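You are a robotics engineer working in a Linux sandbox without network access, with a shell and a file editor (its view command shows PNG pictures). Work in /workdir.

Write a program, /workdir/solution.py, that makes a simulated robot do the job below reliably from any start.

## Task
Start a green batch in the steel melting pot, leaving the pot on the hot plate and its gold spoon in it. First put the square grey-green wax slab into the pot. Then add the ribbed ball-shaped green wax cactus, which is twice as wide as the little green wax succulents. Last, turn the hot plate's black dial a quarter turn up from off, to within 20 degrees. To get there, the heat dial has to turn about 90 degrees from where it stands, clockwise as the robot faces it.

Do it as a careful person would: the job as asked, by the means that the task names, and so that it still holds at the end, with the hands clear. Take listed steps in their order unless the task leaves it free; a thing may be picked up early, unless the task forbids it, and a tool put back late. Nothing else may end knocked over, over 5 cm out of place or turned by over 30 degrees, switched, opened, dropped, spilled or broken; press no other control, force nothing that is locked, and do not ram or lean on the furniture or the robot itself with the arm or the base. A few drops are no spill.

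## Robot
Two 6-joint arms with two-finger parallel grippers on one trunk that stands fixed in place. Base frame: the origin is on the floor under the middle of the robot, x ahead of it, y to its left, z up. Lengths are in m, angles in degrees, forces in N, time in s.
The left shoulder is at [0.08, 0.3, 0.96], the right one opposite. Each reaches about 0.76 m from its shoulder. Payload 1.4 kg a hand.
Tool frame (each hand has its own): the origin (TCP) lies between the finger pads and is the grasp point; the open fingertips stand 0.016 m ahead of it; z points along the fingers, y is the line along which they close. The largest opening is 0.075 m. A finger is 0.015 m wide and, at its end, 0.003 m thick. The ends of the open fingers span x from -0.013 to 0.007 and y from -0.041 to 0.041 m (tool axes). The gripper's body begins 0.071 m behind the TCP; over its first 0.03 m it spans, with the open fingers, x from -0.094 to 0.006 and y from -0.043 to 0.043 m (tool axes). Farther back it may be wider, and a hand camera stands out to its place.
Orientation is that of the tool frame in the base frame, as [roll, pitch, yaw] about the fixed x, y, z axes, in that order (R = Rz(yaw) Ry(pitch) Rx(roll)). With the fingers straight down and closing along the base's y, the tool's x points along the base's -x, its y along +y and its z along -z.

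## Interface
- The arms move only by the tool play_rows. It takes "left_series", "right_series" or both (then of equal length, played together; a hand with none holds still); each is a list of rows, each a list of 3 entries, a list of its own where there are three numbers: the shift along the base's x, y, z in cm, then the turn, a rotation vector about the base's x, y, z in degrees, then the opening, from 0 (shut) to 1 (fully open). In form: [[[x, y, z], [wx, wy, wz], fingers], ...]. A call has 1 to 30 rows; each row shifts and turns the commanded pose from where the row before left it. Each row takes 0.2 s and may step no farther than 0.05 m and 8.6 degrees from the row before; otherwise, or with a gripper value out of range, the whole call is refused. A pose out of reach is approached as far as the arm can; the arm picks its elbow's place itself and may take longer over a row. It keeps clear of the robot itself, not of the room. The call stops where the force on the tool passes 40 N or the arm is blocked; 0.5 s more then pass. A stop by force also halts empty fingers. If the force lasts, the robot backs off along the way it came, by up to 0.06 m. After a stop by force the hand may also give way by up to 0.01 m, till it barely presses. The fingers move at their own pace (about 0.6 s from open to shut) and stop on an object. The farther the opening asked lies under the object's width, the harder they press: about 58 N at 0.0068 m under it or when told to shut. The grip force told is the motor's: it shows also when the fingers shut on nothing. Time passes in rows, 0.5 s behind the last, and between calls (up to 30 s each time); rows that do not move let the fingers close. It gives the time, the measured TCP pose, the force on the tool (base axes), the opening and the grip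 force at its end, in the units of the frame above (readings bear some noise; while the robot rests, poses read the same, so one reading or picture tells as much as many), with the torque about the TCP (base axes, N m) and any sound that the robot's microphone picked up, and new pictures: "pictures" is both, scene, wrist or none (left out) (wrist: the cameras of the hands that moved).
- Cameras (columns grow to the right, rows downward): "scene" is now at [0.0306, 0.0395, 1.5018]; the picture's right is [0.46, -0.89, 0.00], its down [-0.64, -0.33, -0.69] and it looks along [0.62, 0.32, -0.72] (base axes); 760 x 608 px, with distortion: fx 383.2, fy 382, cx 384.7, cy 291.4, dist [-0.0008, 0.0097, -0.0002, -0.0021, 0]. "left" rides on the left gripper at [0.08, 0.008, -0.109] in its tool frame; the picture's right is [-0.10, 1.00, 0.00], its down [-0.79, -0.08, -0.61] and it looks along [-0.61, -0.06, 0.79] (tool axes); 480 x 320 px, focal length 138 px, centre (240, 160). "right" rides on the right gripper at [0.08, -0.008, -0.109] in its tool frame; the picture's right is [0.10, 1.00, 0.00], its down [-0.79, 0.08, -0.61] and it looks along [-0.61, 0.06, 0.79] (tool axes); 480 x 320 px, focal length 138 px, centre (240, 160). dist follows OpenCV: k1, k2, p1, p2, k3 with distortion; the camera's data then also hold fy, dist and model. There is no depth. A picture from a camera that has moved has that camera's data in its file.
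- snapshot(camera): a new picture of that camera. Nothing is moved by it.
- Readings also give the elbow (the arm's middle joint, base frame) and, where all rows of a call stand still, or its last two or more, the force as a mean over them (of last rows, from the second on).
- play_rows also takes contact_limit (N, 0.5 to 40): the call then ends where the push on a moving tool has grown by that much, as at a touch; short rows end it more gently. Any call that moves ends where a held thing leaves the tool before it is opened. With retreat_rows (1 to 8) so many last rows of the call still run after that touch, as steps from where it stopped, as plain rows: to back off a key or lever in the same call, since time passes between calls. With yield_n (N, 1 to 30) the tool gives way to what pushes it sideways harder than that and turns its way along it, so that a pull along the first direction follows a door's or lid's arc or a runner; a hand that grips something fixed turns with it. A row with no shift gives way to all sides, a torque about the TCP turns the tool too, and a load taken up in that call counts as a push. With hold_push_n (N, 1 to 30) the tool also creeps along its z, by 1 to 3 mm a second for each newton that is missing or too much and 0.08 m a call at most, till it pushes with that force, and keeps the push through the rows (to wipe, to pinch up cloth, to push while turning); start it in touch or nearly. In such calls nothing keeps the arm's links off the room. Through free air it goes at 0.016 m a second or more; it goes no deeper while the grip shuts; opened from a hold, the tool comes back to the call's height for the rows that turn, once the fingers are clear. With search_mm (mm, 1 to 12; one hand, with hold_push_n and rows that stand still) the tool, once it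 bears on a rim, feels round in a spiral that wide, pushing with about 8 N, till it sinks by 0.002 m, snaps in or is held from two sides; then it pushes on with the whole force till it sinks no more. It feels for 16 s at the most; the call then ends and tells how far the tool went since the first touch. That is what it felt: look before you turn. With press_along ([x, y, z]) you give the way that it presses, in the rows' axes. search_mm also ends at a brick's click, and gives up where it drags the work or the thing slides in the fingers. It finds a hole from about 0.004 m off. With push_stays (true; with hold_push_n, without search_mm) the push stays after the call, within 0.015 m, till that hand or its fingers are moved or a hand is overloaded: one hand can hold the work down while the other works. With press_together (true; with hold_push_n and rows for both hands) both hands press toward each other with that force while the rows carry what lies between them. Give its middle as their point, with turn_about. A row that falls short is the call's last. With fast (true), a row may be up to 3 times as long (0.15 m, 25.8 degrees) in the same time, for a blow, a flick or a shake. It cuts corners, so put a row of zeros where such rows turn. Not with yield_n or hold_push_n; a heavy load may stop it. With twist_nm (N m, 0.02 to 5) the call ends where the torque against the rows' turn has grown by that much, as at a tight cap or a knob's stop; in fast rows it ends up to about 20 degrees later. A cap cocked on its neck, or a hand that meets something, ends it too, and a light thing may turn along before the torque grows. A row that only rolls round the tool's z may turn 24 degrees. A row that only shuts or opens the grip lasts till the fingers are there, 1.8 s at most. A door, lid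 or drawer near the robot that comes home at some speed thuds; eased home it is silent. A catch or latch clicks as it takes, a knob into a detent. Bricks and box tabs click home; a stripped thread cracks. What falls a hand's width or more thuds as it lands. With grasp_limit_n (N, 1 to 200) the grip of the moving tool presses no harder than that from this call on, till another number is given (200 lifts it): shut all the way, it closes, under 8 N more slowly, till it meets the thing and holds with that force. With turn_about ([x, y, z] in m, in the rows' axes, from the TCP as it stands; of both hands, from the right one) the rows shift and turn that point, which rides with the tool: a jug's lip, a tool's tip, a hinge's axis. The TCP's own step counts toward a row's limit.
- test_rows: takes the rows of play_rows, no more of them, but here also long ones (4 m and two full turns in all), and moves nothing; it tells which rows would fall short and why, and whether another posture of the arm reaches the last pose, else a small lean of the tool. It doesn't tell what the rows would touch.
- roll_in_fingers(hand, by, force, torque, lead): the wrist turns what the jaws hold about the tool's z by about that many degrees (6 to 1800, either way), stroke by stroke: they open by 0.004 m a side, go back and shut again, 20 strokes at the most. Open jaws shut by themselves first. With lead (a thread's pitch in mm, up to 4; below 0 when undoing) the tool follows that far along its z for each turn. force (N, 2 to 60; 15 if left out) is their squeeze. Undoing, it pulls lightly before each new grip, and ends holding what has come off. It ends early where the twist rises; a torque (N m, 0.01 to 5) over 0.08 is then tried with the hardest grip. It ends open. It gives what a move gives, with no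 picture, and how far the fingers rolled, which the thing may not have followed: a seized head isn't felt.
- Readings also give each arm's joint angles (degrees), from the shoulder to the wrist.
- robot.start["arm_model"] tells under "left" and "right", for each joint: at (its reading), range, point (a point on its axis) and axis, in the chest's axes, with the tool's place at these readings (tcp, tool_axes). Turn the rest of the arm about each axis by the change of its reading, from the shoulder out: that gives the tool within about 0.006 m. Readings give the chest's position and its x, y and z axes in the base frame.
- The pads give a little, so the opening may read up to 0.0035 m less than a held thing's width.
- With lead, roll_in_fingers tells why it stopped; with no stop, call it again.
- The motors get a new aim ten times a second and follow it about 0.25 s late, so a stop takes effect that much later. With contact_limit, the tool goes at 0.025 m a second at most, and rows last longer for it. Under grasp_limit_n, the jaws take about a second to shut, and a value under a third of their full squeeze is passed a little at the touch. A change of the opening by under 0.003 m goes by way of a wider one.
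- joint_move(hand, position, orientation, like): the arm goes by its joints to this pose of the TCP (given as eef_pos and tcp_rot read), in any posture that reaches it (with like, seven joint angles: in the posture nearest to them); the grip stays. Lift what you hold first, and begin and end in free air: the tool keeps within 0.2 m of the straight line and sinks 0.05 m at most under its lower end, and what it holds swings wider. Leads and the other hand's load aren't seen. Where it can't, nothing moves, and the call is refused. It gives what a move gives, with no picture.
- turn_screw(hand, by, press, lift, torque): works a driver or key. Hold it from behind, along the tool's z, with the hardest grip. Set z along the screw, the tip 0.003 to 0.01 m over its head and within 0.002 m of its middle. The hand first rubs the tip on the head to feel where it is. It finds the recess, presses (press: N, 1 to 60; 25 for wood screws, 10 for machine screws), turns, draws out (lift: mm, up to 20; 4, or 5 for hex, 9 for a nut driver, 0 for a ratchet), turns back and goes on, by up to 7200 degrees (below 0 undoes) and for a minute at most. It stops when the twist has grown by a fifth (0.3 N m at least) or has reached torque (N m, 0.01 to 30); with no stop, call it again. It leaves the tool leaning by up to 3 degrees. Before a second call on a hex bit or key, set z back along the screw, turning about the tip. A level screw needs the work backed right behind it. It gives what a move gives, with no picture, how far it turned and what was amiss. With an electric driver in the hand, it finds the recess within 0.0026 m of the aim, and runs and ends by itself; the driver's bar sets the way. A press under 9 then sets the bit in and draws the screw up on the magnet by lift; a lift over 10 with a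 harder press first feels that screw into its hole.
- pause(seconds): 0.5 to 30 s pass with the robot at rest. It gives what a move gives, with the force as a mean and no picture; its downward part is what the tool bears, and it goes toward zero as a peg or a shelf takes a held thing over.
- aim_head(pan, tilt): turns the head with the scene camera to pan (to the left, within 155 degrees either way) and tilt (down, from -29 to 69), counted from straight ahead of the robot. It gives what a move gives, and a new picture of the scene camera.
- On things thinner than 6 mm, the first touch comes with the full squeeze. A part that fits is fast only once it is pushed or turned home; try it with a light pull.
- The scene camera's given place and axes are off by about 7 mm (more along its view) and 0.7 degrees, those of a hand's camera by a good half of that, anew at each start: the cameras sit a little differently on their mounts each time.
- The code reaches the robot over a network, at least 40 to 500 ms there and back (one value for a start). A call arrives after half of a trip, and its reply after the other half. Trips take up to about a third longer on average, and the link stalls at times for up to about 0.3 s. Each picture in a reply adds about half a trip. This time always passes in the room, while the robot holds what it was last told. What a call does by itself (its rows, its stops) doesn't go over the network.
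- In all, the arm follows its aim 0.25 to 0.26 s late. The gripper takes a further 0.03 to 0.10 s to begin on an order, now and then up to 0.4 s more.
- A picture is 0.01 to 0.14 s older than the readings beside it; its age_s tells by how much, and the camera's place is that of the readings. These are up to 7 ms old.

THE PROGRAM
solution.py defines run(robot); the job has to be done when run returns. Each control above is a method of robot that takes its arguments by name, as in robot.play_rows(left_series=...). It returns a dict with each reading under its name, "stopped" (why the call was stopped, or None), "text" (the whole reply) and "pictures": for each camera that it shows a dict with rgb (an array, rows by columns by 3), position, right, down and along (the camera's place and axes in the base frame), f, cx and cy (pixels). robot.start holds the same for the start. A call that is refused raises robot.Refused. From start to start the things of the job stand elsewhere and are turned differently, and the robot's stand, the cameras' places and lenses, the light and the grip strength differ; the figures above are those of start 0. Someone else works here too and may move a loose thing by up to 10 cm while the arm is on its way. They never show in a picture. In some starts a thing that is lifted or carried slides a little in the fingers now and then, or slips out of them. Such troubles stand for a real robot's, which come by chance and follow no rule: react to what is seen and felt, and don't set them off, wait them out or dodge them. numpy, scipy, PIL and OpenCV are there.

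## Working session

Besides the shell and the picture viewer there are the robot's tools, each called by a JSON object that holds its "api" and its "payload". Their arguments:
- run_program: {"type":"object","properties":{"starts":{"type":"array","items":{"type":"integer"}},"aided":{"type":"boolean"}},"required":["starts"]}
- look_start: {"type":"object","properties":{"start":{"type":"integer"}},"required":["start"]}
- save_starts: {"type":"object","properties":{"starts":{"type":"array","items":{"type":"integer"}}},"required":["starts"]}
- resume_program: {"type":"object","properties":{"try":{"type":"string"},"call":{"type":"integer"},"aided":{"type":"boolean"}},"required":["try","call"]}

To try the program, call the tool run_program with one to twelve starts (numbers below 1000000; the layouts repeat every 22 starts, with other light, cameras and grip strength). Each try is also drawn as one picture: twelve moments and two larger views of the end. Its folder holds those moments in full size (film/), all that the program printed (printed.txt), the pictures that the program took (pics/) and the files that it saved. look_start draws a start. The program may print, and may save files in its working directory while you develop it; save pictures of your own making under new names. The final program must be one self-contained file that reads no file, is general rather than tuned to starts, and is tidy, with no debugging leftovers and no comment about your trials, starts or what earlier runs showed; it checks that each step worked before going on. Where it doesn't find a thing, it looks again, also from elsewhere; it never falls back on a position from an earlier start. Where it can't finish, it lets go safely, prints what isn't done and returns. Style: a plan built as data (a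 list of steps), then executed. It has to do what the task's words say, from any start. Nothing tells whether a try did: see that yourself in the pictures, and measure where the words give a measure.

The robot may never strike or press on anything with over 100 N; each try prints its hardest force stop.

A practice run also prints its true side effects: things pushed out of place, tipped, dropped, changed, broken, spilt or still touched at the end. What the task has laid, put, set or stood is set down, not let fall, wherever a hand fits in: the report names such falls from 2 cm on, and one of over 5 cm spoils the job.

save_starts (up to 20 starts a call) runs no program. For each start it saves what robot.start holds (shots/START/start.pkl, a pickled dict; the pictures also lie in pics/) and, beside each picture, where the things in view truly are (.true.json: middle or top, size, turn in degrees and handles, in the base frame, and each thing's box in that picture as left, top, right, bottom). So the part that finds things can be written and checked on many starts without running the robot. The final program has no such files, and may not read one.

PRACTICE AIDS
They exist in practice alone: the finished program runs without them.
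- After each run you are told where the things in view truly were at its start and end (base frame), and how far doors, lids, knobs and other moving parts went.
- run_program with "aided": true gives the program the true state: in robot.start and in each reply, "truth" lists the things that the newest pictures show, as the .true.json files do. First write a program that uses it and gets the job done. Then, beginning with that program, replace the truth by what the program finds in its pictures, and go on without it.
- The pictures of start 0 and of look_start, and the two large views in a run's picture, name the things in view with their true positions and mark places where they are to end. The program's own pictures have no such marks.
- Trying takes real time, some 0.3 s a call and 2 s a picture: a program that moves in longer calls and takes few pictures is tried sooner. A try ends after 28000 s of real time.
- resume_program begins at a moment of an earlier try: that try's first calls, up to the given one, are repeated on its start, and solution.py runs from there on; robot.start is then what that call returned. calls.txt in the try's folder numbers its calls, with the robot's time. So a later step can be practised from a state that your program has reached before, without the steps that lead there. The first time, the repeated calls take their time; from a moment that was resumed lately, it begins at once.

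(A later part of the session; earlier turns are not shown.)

```bash
cd /workdir && cat src/c_view.py src/d_hand.py
```

```text
# ---------------------------------------------------------------- pictures

class View:
    """A picture with the pose and lens of the camera that took it."""

    def __init__(self, picture):
        self.rgb = np.asarray(picture["rgb"], np.float32)
        self.grey = self.rgb.mean(2)
        self.pos = np.array(picture["position"], float)
        axes = np.stack([picture["right"], picture["down"], picture["along"]], 1)
        self.R = Rotation.from_matrix(axes).as_matrix()
        self.K = np.array([[picture["f"], 0, picture["cx"] - 0.5],
                           [0, picture.get("fy", picture["f"]), picture["cy"] - 0.5], [0, 0, 1]])
        self.dist = np.array(picture.get("dist", np.zeros(5)), float)
        self.hidden = np.zeros(self.grey.shape, np.uint8)   # pixels covered by the hand
        self.tcp, self.error = self.pos, np.eye(3)   # error: from the hand's read axes to its true ones

    def project(self, points):
        c = (np.asarray(points, float) - self.pos) @ self.R
        x, y = np.moveaxis(c[..., :2] / np.maximum(c[..., 2:], 1e-3), -1, 0)
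        if self.dist.any():
            k1, k2, p1, p2, k3 = self.dist
            r = np.minimum(x * x + y * y, 3)
            g = 1 + r * (k1 + r * (k2 + r * k3))
            x, y = x * g + 2 * p1 * x * y + p2 * (r + 2 * x * x), y * g + p1 * (r + 2 * y * y) + 2 * p2 * x * y
        return np.stack([self.K[0, 0] * x + self.K[0, 2], self.K[1, 1] * y + self.K[1, 2]], -1)

    def rays(self, pixels):
        xy = cv2.undistortPoints(np.array(pixels, float).reshape(-1, 1, 2), self.K, self.dist).reshape(-1, 2)
        return unit(np.c_[xy, np.ones(len(xy))] @ self.R.T)

    def on_level(self, pixels, z):
        """Where the pixels' rays meet the height z."""
        d = self.rays(pixels)
        return self.pos + d * ((z - self.pos[2]) / np.minimum(d[:, 2], -1e-3))[:, None]

    def sees(self, pixels):
        h, w = self.grey.shape
        u, v = np.moveaxis(np.round(pixels).astype(int), -1, 0)
        inside = (u > 0) & (u < w - 1) & (v > 0) & (v < h - 1)
        return inside & (self.hidden[v.clip(0, h - 1), u.clip(0, w - 1)] == 0)

    def mask(self, points, grow=0):
        """The pixels covered by the convex hull of the points."""
        mask = np.zeros_like(self.hidden)
        cv2.fillConvexPoly(mask, cv2.convexHull(self.project(points).clip(-2000, 2000).round().astype(np.int32)), 1)
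        return cv2.dilate(mask, np.ones((2 * grow + 1,) * 2, np.uint8))

    def correct(self, rotation):
        """Turn the camera, and the hand that bears it, about the TCP."""
        self.pos = self.tcp + rotation @ (self.pos - self.tcp)
        self.R, self.error = rotation @ self.R, rotation @ self.error


def sample(image, pixels):
    return ndimage.map_coordinates(image, [pixels[..., 1], pixels[..., 0]], order=1, mode="nearest")


def softened(misses, scale):
    """Residuals in which misses beyond the scale count for little."""
    return np.sign(misses) * scale * np.sqrt(np.log1p((misses / scale) ** 2))


class Lines:
    """A picture's straight edges, in the camera's axes as read.  Most run along the room's three axes."""

    def __init__(self, view, ignore=lambda pixels: False):
        image = (255 * (view.grey / 255) ** 0.7).astype(np.uint8)
        found = cv2.createLineSegmentDetector(cv2.LSD_REFINE_STD, 0.8, 0.6, 1.2).detect(image)[0]
        ends = np.zeros((1, 2, 2)) if found is None else found.reshape(-1, 2, 2).astype(float)
        a, b = (view.rays(ends[:, i]) @ view.error for i in (0, 1))
        length = np.linalg.norm(ends[:, 0] - ends[:, 1], axis=1)
        keep = (length > 14) & view.sees(ends.mean(1)) & np.logical_not(ignore(ends.mean(1)))
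        self.normal, self.middle, self.length = unit(np.cross(a, b))[keep], unit(a + b)[keep], length[keep]
        self.noise = np.radians(0.25) + 0.35 / self.length

    def slant(self, axes):
        """By how much each edge misses each of these axes."""
        return self.normal @ axes / np.sqrt(np.maximum(1 - (self.middle @ axes) ** 2, 0.05))

    def support(self, axes):
        return np.exp(-0.5 * (np.abs(self.slant(axes)).min(-1) / (self.noise + 0.009)) ** 2) @ self.length / 40

    def room_yaw(self):
        """The room's yaw, up to quarter turns."""
        yaws = np.arange(0, 90, 0.25)
        return yaws[ndimage.gaussian_filter1d(self.support(turn(yaws[:, None] * UP)), 3, mode="wrap").argmax()]

    def camera_error(self, room, guess):
        """The rotation vector, close to this guess, that lines the edges up with the room's axes."""
        def residuals(w):
            miss = self.slant(turn(-w) @ room)[rows, axis] / self.noise[rows]
            return np.r_[softened(miss, 1), (w - guess) / 0.4]

        w = guess
        for _ in range(3):
            off = np.abs(self.slant(turn(-w) @ room))
            rows = np.flatnonzero(off.min(1) < 3 * self.noise + 0.009)
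            axis = off.argmin(1)[rows]
            w = least_squares(residuals, w).x
        return w


def hull_edges(view, points):
    """Index pairs that run round the outline of a convex body in the picture."""
    order = cv2.convexHull(view.project(points).astype(np.float32), returnPoints=False).ravel()
    return np.c_[order, np.roll(order, -1)]


def trace(view, image, ends, reach):
    """Look across projected edges for the steepest fall of the image from inside to outside.

    Gives, for places along the edges: the edge's index, the share along it, the outward
    normal, the pixel found and the steepness there."""
    span = ends[:, 1] - ends[:, 0]
    length = np.linalg.norm(span, axis=1)
    arc = np.arange(0.5, length.sum(), max(1.5, length.sum() / 200))
    edge = np.searchsorted(np.cumsum(length), arc)
    share = 1 - (np.cumsum(length)[edge] - arc) / length[edge]
    normal = unit(span[edge, ::-1] * [1, -1])
    start = ends[edge, 0] + share[:, None] * span[edge]
    steps = np.arange(-reach - 2, reach + 2.1, 0.5)
    pixels = start[:, None] + steps[:, None] * normal[:, None]
    fall = -ndimage.gaussian_filter1d(sample(image, pixels), 1.5, axis=1, order=1, mode="nearest")
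    k = 4 + np.argmax((fall * np.exp(-0.5 * (steps / reach) ** 2))[:, 4:-4], 1)
    before, peak, after = (fall[np.arange(len(k)), k + i] for i in (-1, 0, 1))
    offset = steps[k] + 0.5 * np.clip(0.5 * (after - before) / np.maximum(2 * peak - before - after, 1e-6), -1, 1)
    found = start + offset[:, None] * normal
    ok = view.sees(start) & view.sees(found) & (peak > 0)
    return edge[ok], share[ok], normal[ok], found[ok], peak[ok]


Fit = namedtuple("Fit", "x agreement")


def fit_outlines(parts, guess, spread, reaches=(6, 4, 2.5, 2), marks=lambda x: []):
    """Fit a model's parameters so that its edges lie on edges in pictures.

    Each part is (view, image, points(x), edges); edges=None takes the outline of a convex body.
    The agreement is the share of the visible edges that were found where the model has them."""
    guess, spread = np.array(guess, float), np.array(spread, float)
    x = guess
    for reach in reaches:
        traced = []
        for view, image, points, edges in parts:
            edges = hull_edges(view, points(x)) if edges is None else edges
            edge, share, normal, found, peak = trace(view, image, view.project(points(x))[edges], reach)
            if len(edge):
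                weight = np.minimum(peak / np.percentile(peak, 60), 1)
                traced.append((view, points, edges[edge], share[:, None], normal, found, weight))
        if sum(len(t[2]) for t in traced) < 12:
            return Fit(x, 0.0)
        weights = np.concatenate([t[-1] for t in traced])

        def misses(x):
            out = []
            for view, points, pairs, share, normal, found, _ in traced:
                ends = view.project(points(x))[pairs]
                out.append(((ends[:, 0] * (1 - share) + ends[:, 1] * share - found) * normal).sum(1))
            return np.concatenate(out)

        def residuals(x):
            return np.r_[weights * softened(misses(x), reach / 4), 3 * np.array(marks(x)), (x - guess) / spread]

        x = least_squares(residuals, x, x_scale=spread, max_nfev=12).x
    return Fit(x, float(np.mean((np.abs(misses(x)) < 1) & (weights > 0.25))))


# ---------------------------------------------------------------- the hand and its camera

TIP = 0.016          # how far the fingertips stand ahead of the TCP
UNDERSIDE = 0.007    # tool x of the fingers' straight edge, on the camera's side
FINGER = np.array([  # a finger's outline as the hand camera sees it; y counts from its pad
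    [UNDERSIDE, 0.0224, -0.0602], [UNDERSIDE, 0.0217, -0.0476], [UNDERSIDE, 0.0057, -0.0099],
    [UNDERSIDE, 0.0009, TIP], [UNDERSIDE, 0.0, TIP], [-0.0054, 0.0, TIP], [-0.0476, 0.0021, -0.03]])


def finger_outlines(gap):
    one = FINGER + [0, gap / 2, 0]
    return np.vstack([one, one * [1, -1, 1]])


def calibrate_mount(shots):
    """The hand camera's true place on the hand, from the outline of the fingers.

    shots are (picture, TCP, tool axes, gap), taken against a plain wall."""
    parts = []
    for picture, p, R, gap in shots:
        view = View(picture)
        view.pos, view.R = R.T @ (view.pos - p), R.T @ view.R
        chain = np.arange(6 if gap > 0.03 else 4)
        edges = np.vstack([np.c_[chain + 1, chain], np.c_[chain + 7, chain + 8]])

        def points(x, gap=gap, eye=view.pos):
            return eye + (finger_outlines(gap) - eye - x[:3]) @ turn(x[3:])

        parts.append((view, -view.grey, points, edges))
    fit = fit_outlines(parts, np.zeros(6), [0.004, 0.004, 0.006, 0.4, 0.4, 0.4], reaches=(14, 8, 5, 3, 2))
    if fit.agreement < 0.6:
        return None
    return view.pos + fit.x[:3], turn(fit.x[3:]) @ view.R


def hand_view(shot, mount):
    """The hand camera's view, with the hand itself masked."""
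    picture, p, R, gap = shot
    view = View(picture)
    view.tcp, view.pos, view.R = p, p + R @ mount[0], R @ mount[1]
    finger = np.vstack([FINGER, [[-0.094, 0.0, -0.06], [-0.094, 0.022, -0.06]]]) + [0, gap / 2, 0]
    plate = np.array([[x, y, z] for x in (0.008, -0.094) for y in (-0.047, 0.047) for z in (-0.06, -0.092)])
    motor = np.vstack([circle(0.032, z, 8) for z in (-0.092, -0.14)]) - [0.044, 0, 0]
    for part in (finger, finger * [1, -1, 1], plate, motor):
        view.hidden |= view.mask(p + part @ R.T, grow=2)
    return view


class Leveller:
    """Finds the hand's true orientation from the room's edges.

    The joints stand some degrees off their readings.  Each view adds to the score of every
    possible set of offsets; the three parallel joints count as one."""

    JOINTS = [0, 1, 4, 5]
    OFFSETS = lattice((3, 7, 4, 7), 1)

    def __init__(self, arm):
        self.arm = arm
        self.scores = -0.5 * np.sum((self.OFFSETS / [1.3, 3, 2, 3]) ** 2, 1)

    def errors(self):
        """The hand's error in its present posture, as a rotation vector for each set of offsets."""
        return self.OFFSETS @ self.arm.forward(self.arm.q)[3][self.JOINTS]

    def guess(self):
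        return softmax(self.scores) @ self.errors()

    def level(self, view, desk, askew, learn):
        """Correct the view.  Left out are the bodies in askew and all to the right of the desk."""
        mask = sum(view.mask(body, grow=6) for body in askew)
        corner = desk.to_base([-0.12, -0.22, 0]) - view.pos

        def ignore(pixels):
            return (sample(mask, pixels) > 0) | (np.cross(corner, view.rays(pixels))[:, 2] < 0)

        lines = Lines(view, ignore)
        if learn:
            self.scores += 0.7 * lines.support(turn(-self.errors()) @ desk.axes)
        view.correct(turn(lines.camera_error(desk.axes, self.guess())) @ view.error.T)


class Desk:
    """The desk's frame: origin at the dial's pivot, x into the desk, y along it to the left."""

    def __init__(self, origin, yaw):
        self.origin, self.yaw, self.axes = np.array(origin, float), yaw, turn([0, 0, yaw])

    def to_base(self, points):
        return self.origin + np.asarray(points) @ self.axes.T

    def from_base(self, points):
        return (np.asarray(points) - self.origin) @ self.axes
```

```bash
cd /workdir && cat src/e_find.py
```

```text
# ---------------------------------------------------------------- the hot plate and the pot

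TABLE = 0.75
DIAL_HEIGHT = 0.028
DIAL_RADIUS = 0.0145
DIAL_FACE = -0.0165
DIAL_STEP = 50.4                               # between the figures on the dial's side
BURNER = np.array([0.074, 0.030, 0.0262])      # middle of the burner's foot, in the desk's frame
BURNER_RADIUS = 0.053
MARKS = [((0.0039, 0.0745, -0.0006), 0.6, 1.1),    # yellow triangle, red lamp and orange sticker:
         ((0.0044, 0.0560, 0.0095), -0.4, 0.3),    # place on the housing and range of hue
         ((0.0245, 0.0780, 0.0271), 0.25, 0.62)]
POT_RIM = TABLE + 0.130
POT_DEPTH = 0.062
POT_INNER, POT_OUTER = 0.0555, 0.063
HANDLE_LENGTH, HANDLE_HALF_WIDTH = 0.177, 0.0155


def round_dial(radius, x, angles):
    """Points round the dial's axis in the desk's frame; angles run clockwise from the top."""
    a = np.radians(angles)
    return np.stack(np.broadcast_arrays(x, -radius * np.sin(a), radius * np.cos(a)), -1)


def brightness(view, points):
    """Log brightness at the points; NaN where they are not seen."""
    pixels = view.project(points)
    return np.where(view.sees(pixels), np.log(sample(view.grey, pixels) + 15), np.nan)


def contrast(light, dark, most):
    return np.nan_to_num(np.clip(light - dark, -most, most)).mean(-1) / most


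def best_offset(score, half, step):
    """The offset in a box with the highest score, searched coarsely and then finely."""
    offsets = lattice(half, step)
    scores = np.concatenate([score(part) for part in np.array_split(offsets, 1 + len(offsets) // 4000)])
    fine = lattice(step * (np.array(half) > 0), step / 2)
    offsets = (offsets[np.argsort(scores)[-20:], None] + fine).reshape(-1, 3)
    scores = score(offsets)
    return offsets[scores.argmax()], scores.max()


def spot_hot_plate(view, desk, half, step):
    """Search for the black dial and the black burner on their white housing."""
    top, front = np.arange(-110, 31, 20), heading(np.arange(120, 221, 12.5))
    pairs = [(round_dial(0.026, 0.003, top), round_dial(0.009, -0.008, top)),
             (BURNER + 0.061 * front, BURNER + 0.05 * front + 0.006 * UP)]

    def score(offsets):
        return np.minimum(*[contrast(*[brightness(view, desk.to_base(p) + offsets[:, None]) for p in pair], 1.2)
                            for pair in pairs])

    offset, best = best_offset(score, half, step)
    return Desk(desk.origin + offset, desk.yaw), best


def warm_spots(view):
    """Centres and hues (0 red, 1 yellow) of the small warm-coloured spots in a picture."""
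    red, green, blue = np.moveaxis(cv2.GaussianBlur(view.rgb, (0, 0), 0.7), -1, 0)
    warmth = np.log((red + 10) / (blue + 10))
    warmth -= cv2.resize(ndimage.median_filter(warmth[::4, ::4], 15), warmth.shape[::-1])
    labels = ndimage.label(warmth > 0.2)[0]
    spots = [[-99, -99, -9]]
    for label, (rows, cols) in enumerate(ndimage.find_objects(labels), 1):
        if min(rows.start, cols.start) < 4 or rows.stop > len(red) - 4 or cols.stop > len(red[0]) - 4:
            continue
        box = np.s_[rows.start - 4:rows.stop + 4, cols.start - 4:cols.stop + 4]
        core = labels[box] == label
        if 3 <= core.sum() < 1500:
            near = ndimage.binary_dilation(core, iterations=2)
            weight = (red[box] - blue[box] * np.median((red[box] / (blue[box] + 0.1))[~near])) * near
            row, col = ndimage.center_of_mass(np.maximum(weight - 0.15 * weight.max(), 1e-6))
            hue = (green[box] - blue[box])[core].sum() / (red[box] - blue[box])[core].sum()
            spots.append([col + cols.start - 4, row + rows.start - 4, hue])
    return np.array(spots)


def fit_hot_plate(view, desk, spots):
    """Fit dial, burner and marks, starting from this desk.  Gives the fit and its merit."""
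    ring = np.arange(0, 360, 7.5)
    dial = np.vstack([round_dial(DIAL_RADIUS, DIAL_FACE, ring), round_dial(0.018, 0.002, ring)])
    front = BURNER + BURNER_RADIUS * heading(np.arange(100, 241, 5.0))
    chain = np.c_[np.arange(1, len(front)), np.arange(len(front) - 1)]
    seen = []
    for (place, _, _), pixels in zip(MARKS, spots):
        away = np.linalg.norm(pixels - view.project(desk.to_base(place)), axis=1)
        if away.min(initial=99) < 0.008 * view.K[0, 0] / np.linalg.norm(desk.to_base(place) - view.pos):
            seen.append((place, pixels[away.argmin()]))

    def placed(points):
        return lambda x: desk.origin + x[:3] + np.asarray(points) @ (turn(x[3:]) @ desk.axes).T

    def marks(x):
        return np.ravel([view.project(placed(place)(x)) - pixel for place, pixel in seen])

    fit = fit_outlines([(view, -view.grey, placed(dial), None), (view, -view.grey, placed(front), chain)],
                       np.zeros(6), [0.01] * 3 + [0.7] * 3, (5, 3, 2), marks=marks)
    hits = np.sum(np.linalg.norm(np.reshape(marks(fit.x), (-1, 2)), axis=1) < 2)
    return np.r_[desk.origin + fit.x[:3], fit.x[3:]], fit.agreement + 0.15 * hits


def measure_hot_plate(view, desk, half):
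    """The desk's frame as this hand view has it.  Also corrects the view's orientation."""
    warm = warm_spots(view)
    spots = [warm[(warm[:, 2] > low) & (warm[:, 2] < high), :2] for _, low, high in MARKS]
    sightings = [(i, np.eye(3) - np.outer(ray, ray), view.pos - desk.to_base(MARKS[i][0]))
                 for i, pixels in enumerate(spots) if len(pixels) for ray in view.rays(pixels)]
    offsets = [np.zeros(3)]
    for (i, A, a), (j, B, b) in combinations(sightings, 2):
        if i != j:
            offset, miss = np.linalg.lstsq(np.vstack([A, B]), np.r_[A @ a, B @ b], rcond=None)[:2]
            offsets += [offset] if miss.sum() < 0.002 ** 2 and np.abs(offset).max() < 1.5 * half else []
    guesses = [Desk(desk.origin + offset, desk.yaw) for offset in offsets[:4]]
    if len(guesses) == 1:
        guesses += [spot_hot_plate(view, desk, (half,) * 3, 0.004)[0]]
    x, merit = max((fit_hot_plate(view, guess, spots) for guess in guesses),
                   key=lambda fit: fit[1] - 0.1 * np.linalg.norm(fit[0][:3] - desk.origin) / half)
    DEBUG.append((len(guesses), round(float(merit), 2)))
    if merit < 0.55:
        return None
    back = turn(-x[3:])
    view.correct(back)
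    return Desk(view.tcp + back @ (x[:3] - view.tcp), desk.yaw)


def read_dial(view, desk):
    """The dial's angle, up to whole steps of its scale, from the white figures on its side."""
    eye = desk.from_base(view.pos)
    facing = np.degrees(np.arctan2(-eye[1], eye[2]))
    angles = facing + np.arange(-42.0, 43)

    def band(front, back):
        points = round_dial(DIAL_RADIUS + 0.001, np.linspace(front, back, 8)[:, None], angles)
        return sample(view.grey, view.project(desk.to_base(points))).mean(0)

    figures, gleam = band(-0.0075, -0.0025), band(-0.0125, -0.0105)
    profile = figures - 0.7 * np.minimum(gleam, figures)
    phase, taper = 2 * np.pi * angles / DIAL_STEP, np.cos(np.radians(1.6 * (angles - facing)))
    waves = np.c_[np.cos(phase), np.sin(phase), np.ones(len(phase))]
    (cos, sin, _), miss = np.linalg.lstsq(waves * taper[:, None], profile * taper, rcond=None)[:2]
    clearness = 1 - miss.sum() / np.sum(((profile - profile.mean()) * taper) ** 2)
    DEBUG.append(round(float(clearness), 2))
    return np.arctan2(sin, cos) * DIAL_STEP / (2 * np.pi) if clearness > 0.4 else None


def rim_directions(view, rim):
    """Directions from the pot's middle: all round, and those in which the inner wall is seen."""
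    far = bearing(rim - view.pos)
    return heading(far + np.arange(-180, 181, 7.5)), heading(far + np.arange(-112.5, 113, 7.5))


def spot_pot(view, guess, half, step):
    """Search for the pot's rim: a ring that is lighter than what lies on either side."""
    around, wall = rim_directions(view, guess)

    def score(offsets):
        def ring(directions, radius, z):
            return brightness(view, guess + offsets[:, None] + radius * directions + z * UP)

        inner = contrast(ring(wall, POT_INNER + 0.003, -0.001), ring(wall, POT_INNER - 0.003, -0.005), 0.5)
        flange = ring(around, POT_OUTER - 0.002, 0)
        outer = contrast(flange, ring(around, POT_OUTER + 0.004, -0.001), 0.3)
        black_inside = np.maximum(contrast(flange - 0.7, ring(around, 0.03, 0), 0.3), 0)   # as the burner is
        return 0.6 * inner + 0.4 * outer - (black_inside if view.dist.any() else 0)

    offset, best = best_offset(score, half, step)
    DEBUG.append(round(float(best), 2))
    return guess + offset if best > (0.25 if view.dist.any() else 0.42) else None


def measure_pot(view, guess, half):
    """The middle of the pot's rim as this hand view has it."""
    centre = spot_pot(view, guess, (half,) * 3, 0.003)
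    if centre is None:
        return None
    around, wall = rim_directions(view, centre)

    def arc(points):
        chain = np.c_[np.arange(len(points) - 1), np.arange(1, len(points))]
        return view, view.grey, lambda x: centre + x[:3] + points @ turn([x[3], x[4], 0]).T, chain

    fit = fit_outlines([arc(POT_INNER * wall - 0.002 * UP), arc(POT_OUTER * around[::-1] - 0.001 * UP)],
                       np.zeros(5), [0.004] * 3 + [0.4] * 2, (3, 2, 2))
    DEBUG.append((round(fit.agreement, 2), (fit.x[:3] * 1000).round(1).tolist()))
    return centre + fit.x[:3] if fit.agreement > 0.45 else None


def line_strength(view, image, points, across):
    """How much the image stands out along thin lines; points and across end in (n, 3)."""
    pixels = [view.project(points + k * across) for k in (0, -1, 1)]
    middle, left, right = (sample(image, p) for p in pixels)
    rise = np.minimum(middle - left, middle - right)
    return np.where(view.sees(pixels[0]), rise, 0)


def find_handle(view, rim):
    """A score for each whole degree: does the pot's two-wire handle point that way?"""
    out = heading(np.arange(360.0))[:, None]
    side = np.cross(UP, out)
    along = np.linspace(POT_OUTER + 0.004, HANDLE_LENGTH - 0.012, 30)[:, None]
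    light = np.log(view.grey + 15)
    pink = np.log((view.rgb[..., 0] + 15) / (view.rgb[..., 1] + 15))
    wires = []
    for sign in (-1, 1):
        wire = rim + along * out + sign * HANDLE_HALF_WIDTH * side - 0.004 * UP
        rises = [line_strength(view, image, wire, 0.005 * side) for image in (light, -light, 3 * pink)]
        wires.append(ndimage.maximum_filter1d(np.clip(np.max(rises, 0), 0, 0.25).mean(1), 3, mode="wrap"))
    return ndimage.gaussian_filter1d(np.minimum(*wires), 1.0, mode="wrap")


def find_spoon(view, rim):
    """The spoon's lower and upper end, from the rim's middle, and how clearly it is seen."""
    red, green, blue = np.moveaxis(np.log(view.rgb + 15), -1, 0)
    gold = np.minimum(red, green + 0.25) - blue
    out = heading(np.arange(0, 360, 1.5))[:, None, None]
    aside = np.arange(-0.03, 0.031, 0.003)[:, None, None]
    low = -0.02 * out + aside * np.cross(UP, out) - (POT_DEPTH - 0.002) * UP
    span = POT_INNER * out + 0.002 * UP - low
    shaft = rim + low + np.linspace(0.3, 1.35, 24)[:, None] * span
    across = 0.006 * unit(np.cross(span, rim - view.pos))
    score = np.clip(line_strength(view, gold, shaft, across), 0, 0.4).mean(-1)
    score *= np.sqrt(np.linalg.norm(np.cross(unit(span), unit(rim - view.pos)), axis=-1))[..., 0]
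    i, j = np.unravel_index(score.argmax(), score.shape)
    return np.array([low[i, j, 0], low[i, j, 0] + 0.135 * unit(span[i, j, 0])]), score[i, j]


DEBUG = []
```

```bash
cd /workdir && cat src/f_wax.py src/g_release.py; cat dev/runs.py dev/brief.sh dev/sheet.py dev/graspz.py
```

```text
# ---------------------------------------------------------------- the wax

SLAB_SIDE, SLAB_HEIGHT = 0.056, 0.019
CACTUS_RADIUS, CACTUS_HEIGHT = 0.026, 0.028

Pose = namedtuple("Pose", "p R")   # of a piece of wax: the middle of its underside, and its axes


def rounded_square(side, z, corner=0.011):
    quarters = [(side / 2 - corner) * np.sqrt(2) * heading(a + 45.0) + corner * heading(a + np.linspace(0, 90, 5))
                for a in (0, 90, 180, 270)]
    return np.vstack(quarters) + z * UP


def balanced(view, around):
    """The picture without its colour cast, judged by the grey and white table tops."""
    h, w = view.grey.shape
    pixels = np.stack(np.meshgrid(np.arange(2, w, 5), np.arange(2, h, 5)), -1).reshape(-1, 2)
    colours = np.log(cv2.blur(view.rgb, (5, 5))[pixels[:, 1], pixels[:, 0]] + 1)
    near = np.linalg.norm(view.on_level(pixels, TABLE) - around, axis=1) < 0.3
    tints = (colours - colours[:, 1:2])[near & view.sees(pixels) & (colours.min(1) > 4.2) & (colours.max(1) < 5.5)]
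    cast = np.zeros(3)
    for width in (0.15, 0.08, 0.05):
        close = np.abs(tints - cast).max(1) < width
        if close.sum() > 30:
            cast = np.median(tints[close], 0)
    return view.rgb * np.exp(-cast).astype(np.float32)


class Slab:
    name = "wax slab"
    width, height = SLAB_SIDE, SLAB_HEIGHT
    opening, squeeze, tilt = 0.075, 25, 0   # how it is gripped
    overreach, clearance = 0.004, 0.002     # of the fingertips: past its middle, over its underside
    bed = 0.0                               # how high over the pot's floor it comes to lie
    greener = 0.07                          # least change in the pot's look that it makes
    outline = rounded_square(SLAB_SIDE, SLAB_HEIGHT)
    body = np.vstack([outline, lattice((0.025, 0.025, 0), 0.008)])

    @staticmethod
    def pixels(rgb):
        red, green, blue = np.moveaxis(np.log(cv2.GaussianBlur(rgb, (0, 0), 1.3) + 5), -1, 0)
        return (green - blue > 0.085) & (green - blue < 0.33) & (green - red > -0.005) & (green - red < 0.15)

    @staticmethod
    def edge_image(rgb):
        red, green, blue = np.moveaxis(rgb, -1, 0)
        return np.maximum(2 * green - red - blue, -5) + 0.1 * green

    @staticmethod
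    def judge(view, blob):
        """The pose of a slab that would show as this blob, and how badly its size fits."""
        flat = view.on_level(np.argwhere(blob)[:, ::-1], TABLE + SLAB_HEIGHT)[:, :2]
        centre, size, yaw = cv2.minAreaRect(flat.astype(np.float32))
        misfit = np.abs(np.log((np.array(size) + 1e-6) / (SLAB_SIDE + 0.003))).max()
        return Pose(np.array([*centre, TABLE]), turn([0, 0, yaw])), misfit


class Cactus:
    name = "wax cactus"
    width, height = 2 * CACTUS_RADIUS, CACTUS_HEIGHT
    opening, squeeze, tilt = 0.069, 20, 28
    overreach, clearance = -0.004, 0.0
    bed = SLAB_HEIGHT + 0.006
    greener = 0.15
    outline = np.vstack([circle(CACTUS_RADIUS * r, CACTUS_HEIGHT * z, 24) for r, z in
                         [(0.96, 0.02), (1, 0.2), (0.95, 0.45), (0.8, 0.72), (0.58, 0.91), (0.3, 1)]])
    body = np.vstack([outline[::2], lattice((0.017, 0.017, 0), 0.008)])

    @staticmethod
    def pixels(rgb):
        red, green, blue = np.moveaxis(np.log(cv2.GaussianBlur(rgb, (0, 0), 1.0) + 8), -1, 0)
        return (green - red > 0.2) & (green - blue > 0.15)

    @staticmethod
    def edge_image(rgb):
        red, green, blue = np.moveaxis(rgb, -1, 0)
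        return np.clip((green - np.maximum(red, blue)) / np.sqrt(green + 10), 0, 2.5)

    @staticmethod
    def judge(view, blob):
        """The pose of a cactus that would show as this blob, and how badly its size fits."""
        depth = ndimage.distance_transform_edt(ndimage.binary_fill_holes(blob))
        pixel = np.argwhere(depth > 0.9 * depth.max()).mean(0)[::-1]
        centre = view.on_level([pixel], TABLE + 0.4 * CACTUS_HEIGHT)[0]
        pose = Pose(np.array([*centre[:2], TABLE]), np.eye(3))
        expected = cv2.distanceTransform(view.mask(pose.p + Cactus.outline), cv2.DIST_L2, 5).max()
        return pose, abs(np.log(depth.max() / max(expected, 1)))


def spot_wax(view, wax, around, radius, tolerance):
    """The blob of this wax's colour whose size fits best, as a pose on the table."""
    rgb = balanced(view, around)
    mask = cv2.morphologyEx(wax.pixels(rgb).astype(np.uint8), cv2.MORPH_CLOSE, np.ones((3, 3)))
    mask = cv2.morphologyEx(mask & (1 - view.hidden), cv2.MORPH_OPEN, np.ones((3, 3)))
    count, labels, stats, centres = cv2.connectedComponentsWithStats(mask)
    near = np.linalg.norm(view.on_level(centres, TABLE) - around, axis=1) < radius
    found = [wax.judge(view, labels == i) for i in range(1, count) if near[i] and stats[i, cv2.CC_STAT_AREA] > 50]
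    DEBUG.append(sorted(round(float(f[1]), 2) for f in found)[:3])
    pose, misfit = min(found, key=lambda f: f[1], default=(None, 9))
    return pose if misfit < tolerance else None


def measure_wax(view, wax, last):
    """The pose of a piece of wax that lies where it was seen last, or not far from there."""
    image = wax.edge_image(balanced(view, last.p))

    def fitted(guess):
        fit = fit_outlines([(view, image, lambda x: guess.p + x[:3] + wax.outline @ (turn(x[3] * UP) @ guess.R).T, None)],
                           np.zeros(4), [0.02, 0.02, 0.02, 10], (8, 6, 4, 2.5, 2))
        pose = Pose(guess.p + fit.x[:3], turn(fit.x[3] * UP) @ guess.R)
        shown = view.mask(pose.p + wax.outline @ pose.R.T) > view.hidden
        coloured = np.sum(wax.pixels(balanced(view, last.p)) & shown) / max(shown.sum(), 1)
        DEBUG.append((round(fit.agreement, 2), round(float(coloured), 2), round(float(pose.p[2] - TABLE), 3)))
        return pose, fit.agreement * (coloured > 0.4) * (-0.03 < pose.p[2] - TABLE < 0.04)

    spotted = spot_wax(view, wax, last.p, 0.16, 0.4)
    pose, agreement = max((fitted(guess) for guess in (spotted, last) if guess), key=lambda fit: fit[1])
    return pose if agreement > 0.5 else None


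def measure_held(view, wax, held, R):
    """The pose of held wax in the tool frame.  It can slide along the pads and pivot between them."""
    def moved(x):
        return Pose(turn(x[3:]) @ held.p + x[:3], turn(x[3:]) @ held.R)

    def outline(x):
        pose = moved(x)
        return view.tcp + (pose.p + wax.outline @ pose.R.T) @ R.T

    image = wax.edge_image(balanced(view, view.tcp * [1, 1, 0] + TABLE * UP))
    fit = fit_outlines([(view, image, outline, None)], np.zeros(6), [0.006, 0.001, 0.004, 1, 4, 2], (9, 6, 4, 2.5, 2))
    DEBUG.append(("held", round(fit.agreement, 2), (fit.x * [1e3, 1e3, 1e3, 1, 1, 1]).round(1).tolist()))
    return moved(fit.x) if fit.agreement > 0.45 else None


def green_in_pot(view, rim):
    """How green the contents of the pot look."""
    red, green, blue = np.moveaxis(np.log(view.rgb + 10), -1, 0)
    contents = view.mask(rim + circle(0.035, 0.02 - POT_DEPTH)) & view.mask(rim + circle(POT_INNER - 0.003))
    return np.percentile((green - (red + blue) / 2)[contents > view.hidden], 70)


# ---------------------------------------------------------------- where to let go in the pot

SHELF_FRONT, SHELF_LOW, SHELF_HIGH = 0.18, TABLE + 0.215, TABLE + 0.24

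Pot = namedtuple("Pot", "rim handle spoon")   # the rim's middle, the handle's yaw, the spoon's ends


def pot_bodies(pot):
    """Convex bodies that enclose the pot with its spoon, and its handle."""
    bodies = [pot.rim + np.vstack([circle(POT_OUTER + 0.01, z, 12) for z in (0.025, -POT_DEPTH)])]
    if pot.handle is not None:
        box = lattice((1, 1, 1), 1) * [0.06, 0.026, 0.012] + [HANDLE_LENGTH - 0.05, 0, -0.004]
        bodies.append(pot.rim + box @ turn(pot.handle * UP).T)
    return bodies


def hand_points(gap):
    """Points on the fingers, the gripper's body and its camera, in the tool frame."""
    points = []
    for z in np.arange(TIP, -0.066, -0.006):
        thick = np.interp(z, [-0.0476, -0.01, TIP], [0.0225, 0.006, 0.0025])
        back = np.interp(z, [-0.053, -0.045, -0.03, TIP], [-0.094, -0.068, -0.0476, -0.006])
        points += [[x, side * (gap / 2 + t), z] for x in (back, UNDERSIDE) for t in (0, thick) for side in (1, -1)]
    points += [[x, y, z] for x in (0.008, -0.094) for y in np.linspace(-0.045, 0.045, 5) for z in (-0.064, -0.09)]
    points += [[x, 0.008, -0.122] for x in np.arange(-0.01, 0.08, 0.012)]
    points += [[x, y, z] for x, z in [(0.075, -0.122), (0.09, -0.108), (0.108, -0.126), (0.092, -0.141)]
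               for y in (-0.007, 0.023)]
    return np.array(points)


def floor_under(points, pot, side_gap, top_gap, floor):
    """How low points may be lowered over the pot; all heights count from its rim."""
    flat = points[..., :2]
    wall = POT_INNER - 0.002 - side_gap
    bottom = floor + top_gap
    height = np.interp(np.linalg.norm(flat, axis=-1),
                       [wall - 0.012, wall - 0.001, wall, POT_INNER, POT_OUTER + 0.012, POT_OUTER + 0.013],
                       [bottom, max(bottom, 0.015 - POT_DEPTH), -0.002, top_gap + 0.002, top_gap + 0.002, -0.06])
    along, aside = flat @ heading(pot.handle)[:2], flat @ heading(pot.handle + 90)[:2]
    over_handle = (along > POT_OUTER) & (along < HANDLE_LENGTH + 0.015) & (np.abs(aside) < HANDLE_HALF_WIDTH + 0.018)
    height = np.where(over_handle, np.maximum(height, 0.01), height)
    low, span = pot.spoon[0], pot.spoon[1] - pot.spoon[0]
    share = np.clip((flat - low[:2]) @ span[:2] / (span[:2] @ span[:2]), 0, 1)
    over_spoon = np.linalg.norm(flat - low[:2] - share[..., None] * span[:2], axis=-1) < max(side_gap, 0.0045)
    return np.where(over_spoon, np.maximum(height, low[2] + share * span[2] + 0.002), height)


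def plan_release(arm, desk, pot, wax, held, error, near=None):
    """The reachable tool pose that holds the wax lowest in the pot and touches nothing.

    held is the wax's pose in the tool frame; error turns read tool axes into true ones.
    Axes close to near are preferred."""
    hand = hand_points(wax.width + 0.002)
    body = held.p + wax.body @ held.R.T
    middle = held.p + held.R[:, 2] * wax.height / 2
    floor = wax.bed - POT_DEPTH
    radial = bearing(pot.rim - arm.points[0])
    places = lattice((0.024, 0.024, 0), 0.004)
    options = []
    for swing, tilt, roll in lattice((3, 8, 1), 1) * [10, 3, 12] + [0, 50, 0]:
        R = tool_axes(radial + swing, tilt, roll)
        change = 0 if near is None else np.linalg.norm(rotvec(R @ near.T))
        if change > 18:
            continue
        tcp = places - R @ middle * [1, 1, 0]
        for points, gaps in ((hand, (0.006, 0.006, -POT_DEPTH)), (body, (0.004, 0.002, floor))):
            cloud = tcp[:, None] + points @ R.T
            lift = (floor_under(cloud, pot, *gaps) - cloud[..., 2]).max(1)
            tcp[:, 2] += lift if points is hand else np.maximum(lift, 0)
        cloud = pot.rim + tcp[:, None] + hand @ R.T
        under_shelf = ((desk.from_base(cloud)[..., 0] > SHELF_FRONT - 0.012) & (cloud[..., 2] > SHELF_LOW - 0.09)).any(1)
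        fall = tcp[:, 2] + (R @ middle)[2] - wax.height / 2 - floor
        cost = fall + 0.15 * np.linalg.norm(places, axis=1) + under_shelf
        awkward = abs(swing) + abs(roll) + 5 * change
        options.append((cost.min() + 6e-5 * awkward, tcp[cost.argmin()], R, (swing, tilt, roll, round(1000 * fall[cost.argmin()]))))
    for cost, tcp, R, info in sorted(options, key=lambda option: option[0]):
        if cost < 0.06 and all(arm.reaches(pot.rim + tcp + h * UP, error.T @ R, 3) for h in (0, 0.025)):
            DEBUG.append(info)
            return tcp, R
    raise Failed("the hand finds no way into the pot")


# ---------------------------------------------------------------- how to reach the dial

def touch_dial(desk, R, normal, tangent, lift, along):
    """The TCP with the fingers' underside lift over the dial's side, their tips along past the touch."""
    return desk.to_base([-0.0055, 0, 0]) + (DIAL_RADIUS + lift) * normal + along * tangent - R @ [UNDERSIDE, 0, TIP]


def plan_rolling(arm, desk, pot, error):
    """Tool axes that lay the shut fingers on the dial with most room to spare, and the dial's
    normal and clockwise tangent at that place."""
    hand = hand_points(0)
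    hand = hand[hand[:, 2] < -0.02]
    options = []
    for place, slant in lattice((6, 6), 1) * 2 + [44, 34]:
        normal = desk.axes @ round_dial(1, 0, place)
        tangent = np.cross(desk.axes[:, 0], normal)
        along = np.cos(np.radians(slant)) * tangent + np.sin(np.radians(slant)) * desk.axes[:, 0]
        R = np.stack([-normal, np.cross(normal, along), along], 1)
        poses = [touch_dial(desk, R, normal, tangent, *at) for at in ((-0.012, 0.014), (0, 0.014), (0.025, -0.008))]
        cloud = np.vstack([p + hand @ R.T for p in poses[1:]])
        flat, over = (cloud - pot.rim)[:, :2], np.maximum(cloud[:, 2] - pot.rim[2], 0)
        handle = heading(pot.handle)[:2]
        on_handle = np.clip(flat @ handle, 0, HANDLE_LENGTH - HANDLE_HALF_WIDTH)[:, None] * handle
        beside_handle = np.maximum(np.linalg.norm(flat - on_handle, axis=1) - HANDLE_HALF_WIDTH, 0)
        room = min(np.hypot(np.maximum(np.linalg.norm(flat, axis=1) - POT_OUTER, 0), over).min(),
                   np.hypot(beside_handle, cloud[:, 2] - pot.rim[2] + 0.004).min() - 0.004,
                   cloud[:, 2].min() - desk.origin[2] + DIAL_HEIGHT - 0.012, 0.02)
        options.append((room - 2e-4 * np.hypot(place - 44, slant - 33), poses, R, normal, tangent, (place, slant)))
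    for merit, poses, R, normal, tangent, info in sorted(options, key=lambda option: -option[0]):
        if all(arm.reaches(p, error.T @ R, 4) for p in poses):
            DEBUG.append((info, round(merit, 3)))
            return R, normal, tangent
    raise Failed("the dial is out of reach")


exec(open('/workdir/dev/off.py').read())
import re,os
def runs(*ns): return [(n,int(re.search(r'start(\d+)',d).group(1))) for n in ns for d in sorted(glob.glob(f'/workdir/runs/{n:03d}_start*')) if os.path.exists(d+'/log.pkl')]
def tr(o,name): return next((x for x in o.get('truth') or [] if x['name']==name),None)
for d in "$@"; do echo "== $d"; grep -E "^(look|grip|STOP|lifted|plan|down|bottom)" $d/say.txt | cut -d'|' -f1 | awk '/^look/{printf "L%s ",$3} /^grip/{printf "g%s ",$2} /^lifted/{printf "h%s ",$3} /^STOP/{printf "%s ",$0} /^plan/{printf "p%s ",$4} /^down/{printf "d%s ",$3} /^bottom/{printf "b%s\n",$2}' | sed -E 's/\.[0-9]([],])/\1/g'; done
import sys,glob,pickle,numpy as np,cv2
sys.path.insert(0,'/workdir');from lib import grid,save
# usage: sheet.py run start [tag substrings...]
L=pickle.load(open(f'/workdir/runs/{int(sys.argv[1]):03d}_start{sys.argv[2]}/log.pkl','rb'));ims=[]
for i,(t,o) in enumerate(L):
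    if 'left' not in o['pictures'] or t=='cal': continue
    if sys.argv[3:] and not any((a in t) if not a[0].isdigit() else int(a.split('-')[0])<=i<=int(a.split('-')[-1]) for a in sys.argv[3:]): continue
    im=o['pictures']['left']['rgb'][::-1,::-1][70:,90:390].copy();cv2.putText(im,f'{i} {t}',(4,14),0,.45,(255,255,0));ims.append(im)
n=min(len(ims),6 if len(ims)>12 else 4);im=grid(ims,n)
if n<6: im=cv2.resize(im,None,fx=1.4,fy=1.4,interpolation=cv2.INTER_CUBIC)
save('/tmp/a.png',im)
exec(open('/workdir/dev/runs.py').read())
rows={'wax slab':[],'wax cactus':[]}
for n,s in runs(*map(int,sys.argv[1:])):
    L=load(n,s)
    for i,(t,o) in enumerate(L):
        if t!='open': continue
        name=L[i-1][0][5:];S=o['state'];pose=Pose(*S['places'][name]);P,R=hp(o);R=S['error']@R
        tips=[P+R@[x,y,TIP] for x in (UNDERSIDE,-.0054) for y in (-o['left_finger_gap']/2,o['left_finger_gap']/2)]
        h=min(t[2] for t in tips)-pose.p[2];gap=L[i+1][1]['left_finger_gap'] if L[i+1][0]=='shut' else 0
        rows[name].append((h*1e3,o['left_ft_force'][2]-L[i-1][1]['left_ft_force'][2],(pose.p[2]-TABLE)*1e3,gap*1e3,s))
for k,r in rows.items():
    print(k,'tip over underside / force rise / z est / gap');print(' '.join('%.1f/%.0f/%.0f/%.1f'%x[:4] for x in sorted(r)))
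```

View /workdir/start0/pics/000_scene.png

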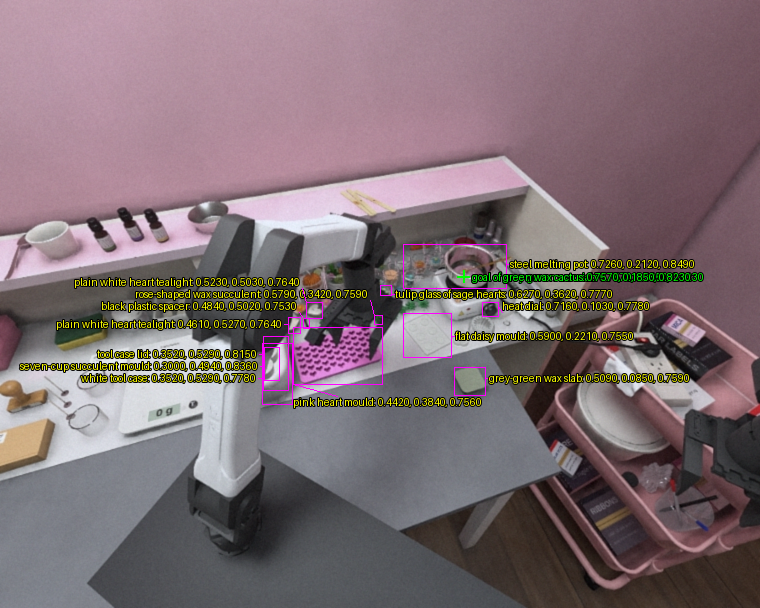

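```bash
cd /workdir && cat dev/off.py; ls runs | tail -30; ls runs/020_start691160; python dev/graspz.py 19 20; cat runs/020_start691161/say.txt | cut -c1-220 | head -40
```

```text
import sys,glob,pickle;sys.path.insert(0,'/workdir')
for f in sorted(glob.glob('/workdir/src/[a-y]_*.py')): exec(compile(open(f).read(),f,'exec'))
from lib import truth,start,grid,save,bowl
np.set_printoptions(suppress=True,linewidth=200,precision=4)
def hp(o): return np.array(o['left_eef_pos']),Rotation.from_euler('xyz',o['left_tcp_rot'],degrees=True).as_matrix()
def shot(o): return (o['pictures']['left'],*hp(o),o['left_finger_gap'])
def load(n,s): return pickle.load(open(f'/workdir/runs/{n:03d}_start{s}/log.pkl','rb'))
def show(v,curves,c=None,half=60,k=3,flip=True,txt='',img=None,cols=[(0,255,255),(255,0,0),(255,255,0)]):
    uv=v.project(np.vstack(curves)).mean(0) if c is None else v.project(c)
    M=np.array([[k,0,k*(half-uv[0])],[0,k,k*(half-uv[1])]],float)
    im=cv2.warpAffine((v.rgb if img is None else img).clip(0,255).astype(np.uint8),M,(int(2*half*k),)*2,flags=cv2.INTER_CUBIC)
    for i,cu in enumerate(curves):
        for p in v.project(cu): cv2.circle(im,tuple(((p*k+M[:,2])*16).astype(int)),10,cols[i%len(cols)],-1,cv2.LINE_AA,4)
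    if flip: im=np.ascontiguousarray(im[::-1,::-1])
    cv2.putText(im,txt,(4,14),0,.45,(255,255,0));return im
def dense(P,n=6): return np.vstack([np.linspace(a,b,n,endpoint=False) for a,b in zip(P[:-1],P[1:])])
def outline(v,P): e=hull_edges(v,P);return P[e[:,0]]
def mount_of(L): return calibrate_mount([shot(L['open']),shot(L['shut'])])
def desk_of(s): return Desk(truth(s%22)['heat dial']['pivot'],45)
class Dummy:
    def __init__(s,st): s.start=st
def joint_errors(arm,o,dp,dw):
    q=np.array(o['left_joint angles'])[Arm.JOINTS];t,Q,P,A=arm.forward(q)
    J=np.vstack([np.cross(A,t-P).T*np.pi/180/.002,A.T/.3]);return q,np.linalg.solve(J.T@J+np.eye(6)/2**2,J.T@np.r_[dp/.002,dw/.3])
def ortho(v,c,yaw,ur,vr,k):
    A=turn([0,0,yaw]);U,V=np.meshgrid(np.arange(*ur,1/k),-np.arange(*vr,1/k));P=np.array(c)+U[...,None]*A[:,0]+V[...,None]*A[:,1]
    uv=v.project(P).astype(np.float32);im=cv2.remap(v.rgb,uv[...,0],uv[...,1],cv2.INTER_CUBIC).clip(0,255).astype(np.uint8)
    m=(np.abs((U+.01)%.02-.01)<.6/k)&(np.abs((V+.01)%.02-.01)<.6/k);im[ndimage.binary_dilation(m)]=(0,255,255);return im
def unwrap_img(v,dd,r=.0155,a0=-170,a1=60,k=3):
    a=np.arange(a0,a1,1/k);x=np.arange(.004,-.019,-.00027/k*1.5);P=dd.to_base(round_dial(r,x[:,None],a[None]))
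    uv=v.project(P).astype(np.float32);im=(cv2.remap(v.rgb,uv[...,0],uv[...,1],cv2.INTER_CUBIC)*1.8).clip(0,255).astype(np.uint8)
    for t in range(-150,a1,50): im[:8,int((t-a0)*k)]=(255,0,0)
    for t in (0,-.005,-.01,-.015): im[np.abs(x-t).argmin(),:10]=(255,0,0)
    return im
def st(o):
    s=o['state'];return s['mount'],Desk(*s['desk']),s['error'],Pot(*s['pot'])
def draw_lines(v,d,ln):
    im=v.rgb.clip(0,255).astype(np.uint8).copy();im=cv2.resize(im,None,fx=1.3,fy=1.3)
    off=np.abs(ln.slant(d.axes))
    for n,m,l,o,no in zip(ln.normal,ln.middle,ln.length,off,ln.noise):
        t=np.cross(n,m);c=v.project(v.pos+m);e=unit(v.project(v.pos+m+.01*t)-c)*l/2
        col=[(255,0,0),(0,255,0),(0,128,255)][o.argmin()] if o.min()<3*no+.009 else (255,255,255)
        cv2.line(im,tuple(((c-e)*1.3).astype(int)),tuple(((c+e)*1.3).astype(int)),col,1,cv2.LINE_AA)
    return np.ascontiguousarray(im[::-1,::-1])

def replay(L):
    """Yield (index, tag, reply, job, view) with the job's state as logged, using the present look()."""
    J=Job(Dummy(start(0)))
    for i,(t,o) in enumerate(L):
        if 'state' not in o or t=='cal': continue
        s=o['state'];J.mount=s['mount'];J.desk=Desk(*s['desk']);J.pot=Pot(*s['pot']);W={w.name:w for w in (Slab,Cactus)}
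        J.places={W[k]:v and Pose(*v) for k,v in s['places'].items()};J.wax=W.get(s['wax']);J.held=s['held'] and Pose(*s['held'])
        J.arm.read(o);J.shot=lambda:shot(o)
        if t in('open','shut','bottom','released','half','trouble'): continue
        DEBUG.clear();v=J.look(t not in('dial1','dial2'));yield i,t,o,J,v
016_start42
017_start100
018_start26
018_start34
018_start36
018_start37
018_start38
018_start40
018_start41
018_start61
019_start1002
019_start1005
019_start1008
019_start1009
019_start1010
019_start1011
019_start1012
019_start1014
020_start100475
020_start100477
020_start100478
020_start17105
020_start17107
020_start17108
020_start440027
020_start440028
020_start440029
020_start691160
020_start691161
020_start691162
calls.txt
film
film.png
log.pkl
pics
plays.pkl
printed.txt
say.txt
solution.py
wax slab tip over underside / force rise / z est / gap
1.6/2/-0/53.6 1.7/3/1/53.8 2.2/3/-3/53.7 2.4/3/1/53.6 2.5/1/-3/53.9 2.7/-1/-1/53.7 2.7/0/-1/53.4 2.7/2/-3/53.6 2.8/4/-2/53.7 2.9/3/-1/53.8 3.0/2/-2/53.5 3.1/5/-3/53.6 3.2/2/-2/53.5 3.2/2/-0/53.8 3.2/1/-3/53.6 3.3/-0/-3/53.5 3.3/3/-2/53.6 3.5/2/-2/53.9 3.8/2/-3/53.7 4.1/1/-1/53.6
wax cactus tip over underside / force rise / z est / gap
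-0.2/2/-4/50.9 0.6/3/-8/50.9 0.7/1/-3/50.8 0.8/-0/-4/50.8 0.9/1/8/50.8 0.9/1/-2/50.8 1.2/2/-7/51.0 1.3/1/-1/50.9 1.3/1/6/50.9 1.4/6/6/51.0 1.6/1/-3/51.0 1.8/0/3/51.0 1.8/0/-7/50.8 1.8/1/0/50.9 1.9/1/2/51.1 2.3/0/-5/50.8 2.3/1/1/50.8 2.4/2/-6/51.0 2.4/2/-1/51.0 2.7/4/4/50.7
survey 44.750 [0.684,0.076,0.778] 0.8344153 [0.714,0.152,0.88]   | [0.64]
pot [5.7,-1.1,-3.9] [-0.8,-1.5,0.7]   | [[0.03,0.49,0.91],[0.13,0.47],0.76,(0.85,[2.7,0.4,-0.9])]
pot [5.2,-1.8,-2.2] [-0.9,-1.2,0.4]   | [0.78,(0.8,[3.7,-0.3,-2.2])]
handle 136 0.2564289 0.10916011   | []
pot [2.3,-1.3,-0.8] [-1.1,-1.0,0.6]   | [0.7,(0.77,[2.3,0.2,-3.8])]
spoon -85.410 0.37473333 -0.11745176   | []
look 0.120 [11.1,-2.2,-1.8] [-0.847,-0.878,0.982]   | [[0.06],(1.0,0.97,-0.002),(1.0,0.97,-0.002)]
look 0.045 [-0.0,-0.7,-0.1] [-0.5,-1.0,0.5]   | [[0.06],(1.0,0.99,-0.002),(1.0,0.99,-0.002)]
grip 0.054 25.200 [14.3,0.5,19.7]   | []
lifted 0.054 [14.5,-0.6,19.1]   | [('held',0.86,[-0.0,-0.7,-0.4,-0.2,0.7,-0.1])]
pot [1.2,1.6,-0.1] [-1.1,-0.9,0.4]   | [('held',0.81,[-1.3,0.3,4.7,0.0,1.9,-0.2]),0.71,(0.75,[2.7,1.6,-1.6])]
spoon -85.410 0.378442 -0.11468262   | []
plan [-4.4,1.1,-4.1] -0.047 [13.8,-0.4,23.3]   | [((0),(56),(0),30)]
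down 0.040 [-1.0,-2.3,1.6] [-1.2,-1.0,0.5]   | [('held',0.8,[-0.1,0.7,0.4,0.2,-0.3,-0.5]),0.72,(0.67,[5.0,0.7,-1.4])]
plan [-5.0,0.7,-4.1] -0.047 [13.6,0.2,23.7]   | [((0),(56),(0),30)]
bottom [-1.3,0.9,-0.0] [0.4,-0.1,1.4]   | []
pot [-0.7,1.9,-0.9] [-1.1,-0.9,0.5]   | [0.67,(0.67,[6.8,0.4,-2.4])]
spoon -92.170 0.31527755 0.07504797   | []
look 0.120 [10.2,-5.9,-6.5] [-1.3,-1.9,0.3]   | [[0.24],(0.83,0.86,-0.006),(0.83,0.87,-0.007)]
look 0.045 [-3.5,-1.2,2.4] [-0.7,-1.6,0.2]   | [[0.27],(0.65,0.87,-0.004),(0.65,0.87,-0.004)]
grip 0.051 16.300 [4.0,1.4,18.5]   | []
lifted 0.051 [4.5,-0.7,22.4]   | [('held',0.58,[-2.1,-0.8,4.7,-0.1,8.2,0.4])]
pot [0.5,-2.8,-0.8] [-1.4,-0.9,-0.3]   | [('held',0.79,[-0.5,0.3,1.1,-0.0,1.4,-0.2]),0.68,(0.74,[6.5,0.2,-2.3])]
spoon -93.670 0.3123032 0.07598019   | []
plan [-4.0,3.3,-4.1] -0.028 [4.5,-0.5,23.4]   | [((0),(56),(0),15)]
down 0.040 [0.7,-0.1,0.4] [-1.3,-0.9,-0.2]   | [('held',0.85,[-1.0,-0.1,0.6,0.0,-0.1,0.0]),0.77,(0.77,[3.7,1.4,-1.1])]
plan [-5.0,3.6,-4.1] -0.028 [3.5,-0.6,24.0]   | [((0),(56),(0),16)]
bottom [-1.3,-1.7,-1.6] [8.8,-1.6,0.5]   | []
pot [-0.8,-0.3,-0.4] [-1.5,-0.8,-0.4]   | [0.71,(0.71,[0.7,1.2,-1.9])]
spoon -92.170 0.2739101 0.50917864   | []
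dial0 [3.9,-5.0,-1.6] [-1.5,-0.8,-0.0]   | [(4,1.39)]
dial1 [-0.3,-3.0,-0.9] [-1.1,-0.9,-0.4]   | [(((42),(32)),(0.02)),(2,0.87)]
dial2 [-0.2,0.4,0.6] [-0.7,-1.4,-0.4]   | [(2,1.1)]
angle -2.649 [] 12.000 9.000   | [0.71]
dial2 [-2.7,-1.0,0.4] [-0.7,-1.4,-0.3]   | [(2,1.14)]
angle 7.582 [] 12.000 9.000   | [0.71]
dial2 [2.5,0.8,0.1] [-0.7,-1.4,-0.7]   | [(2,1.13)]
angle 16.197 [] 12.000 12.000   | [0.72]
dial2 [-1.8,0.0,-0.5] [-1.1,-1.1,-0.7]   | [(2,1.12)]
angle 26.346 [] 12.000 12.000   | [0.77]
```

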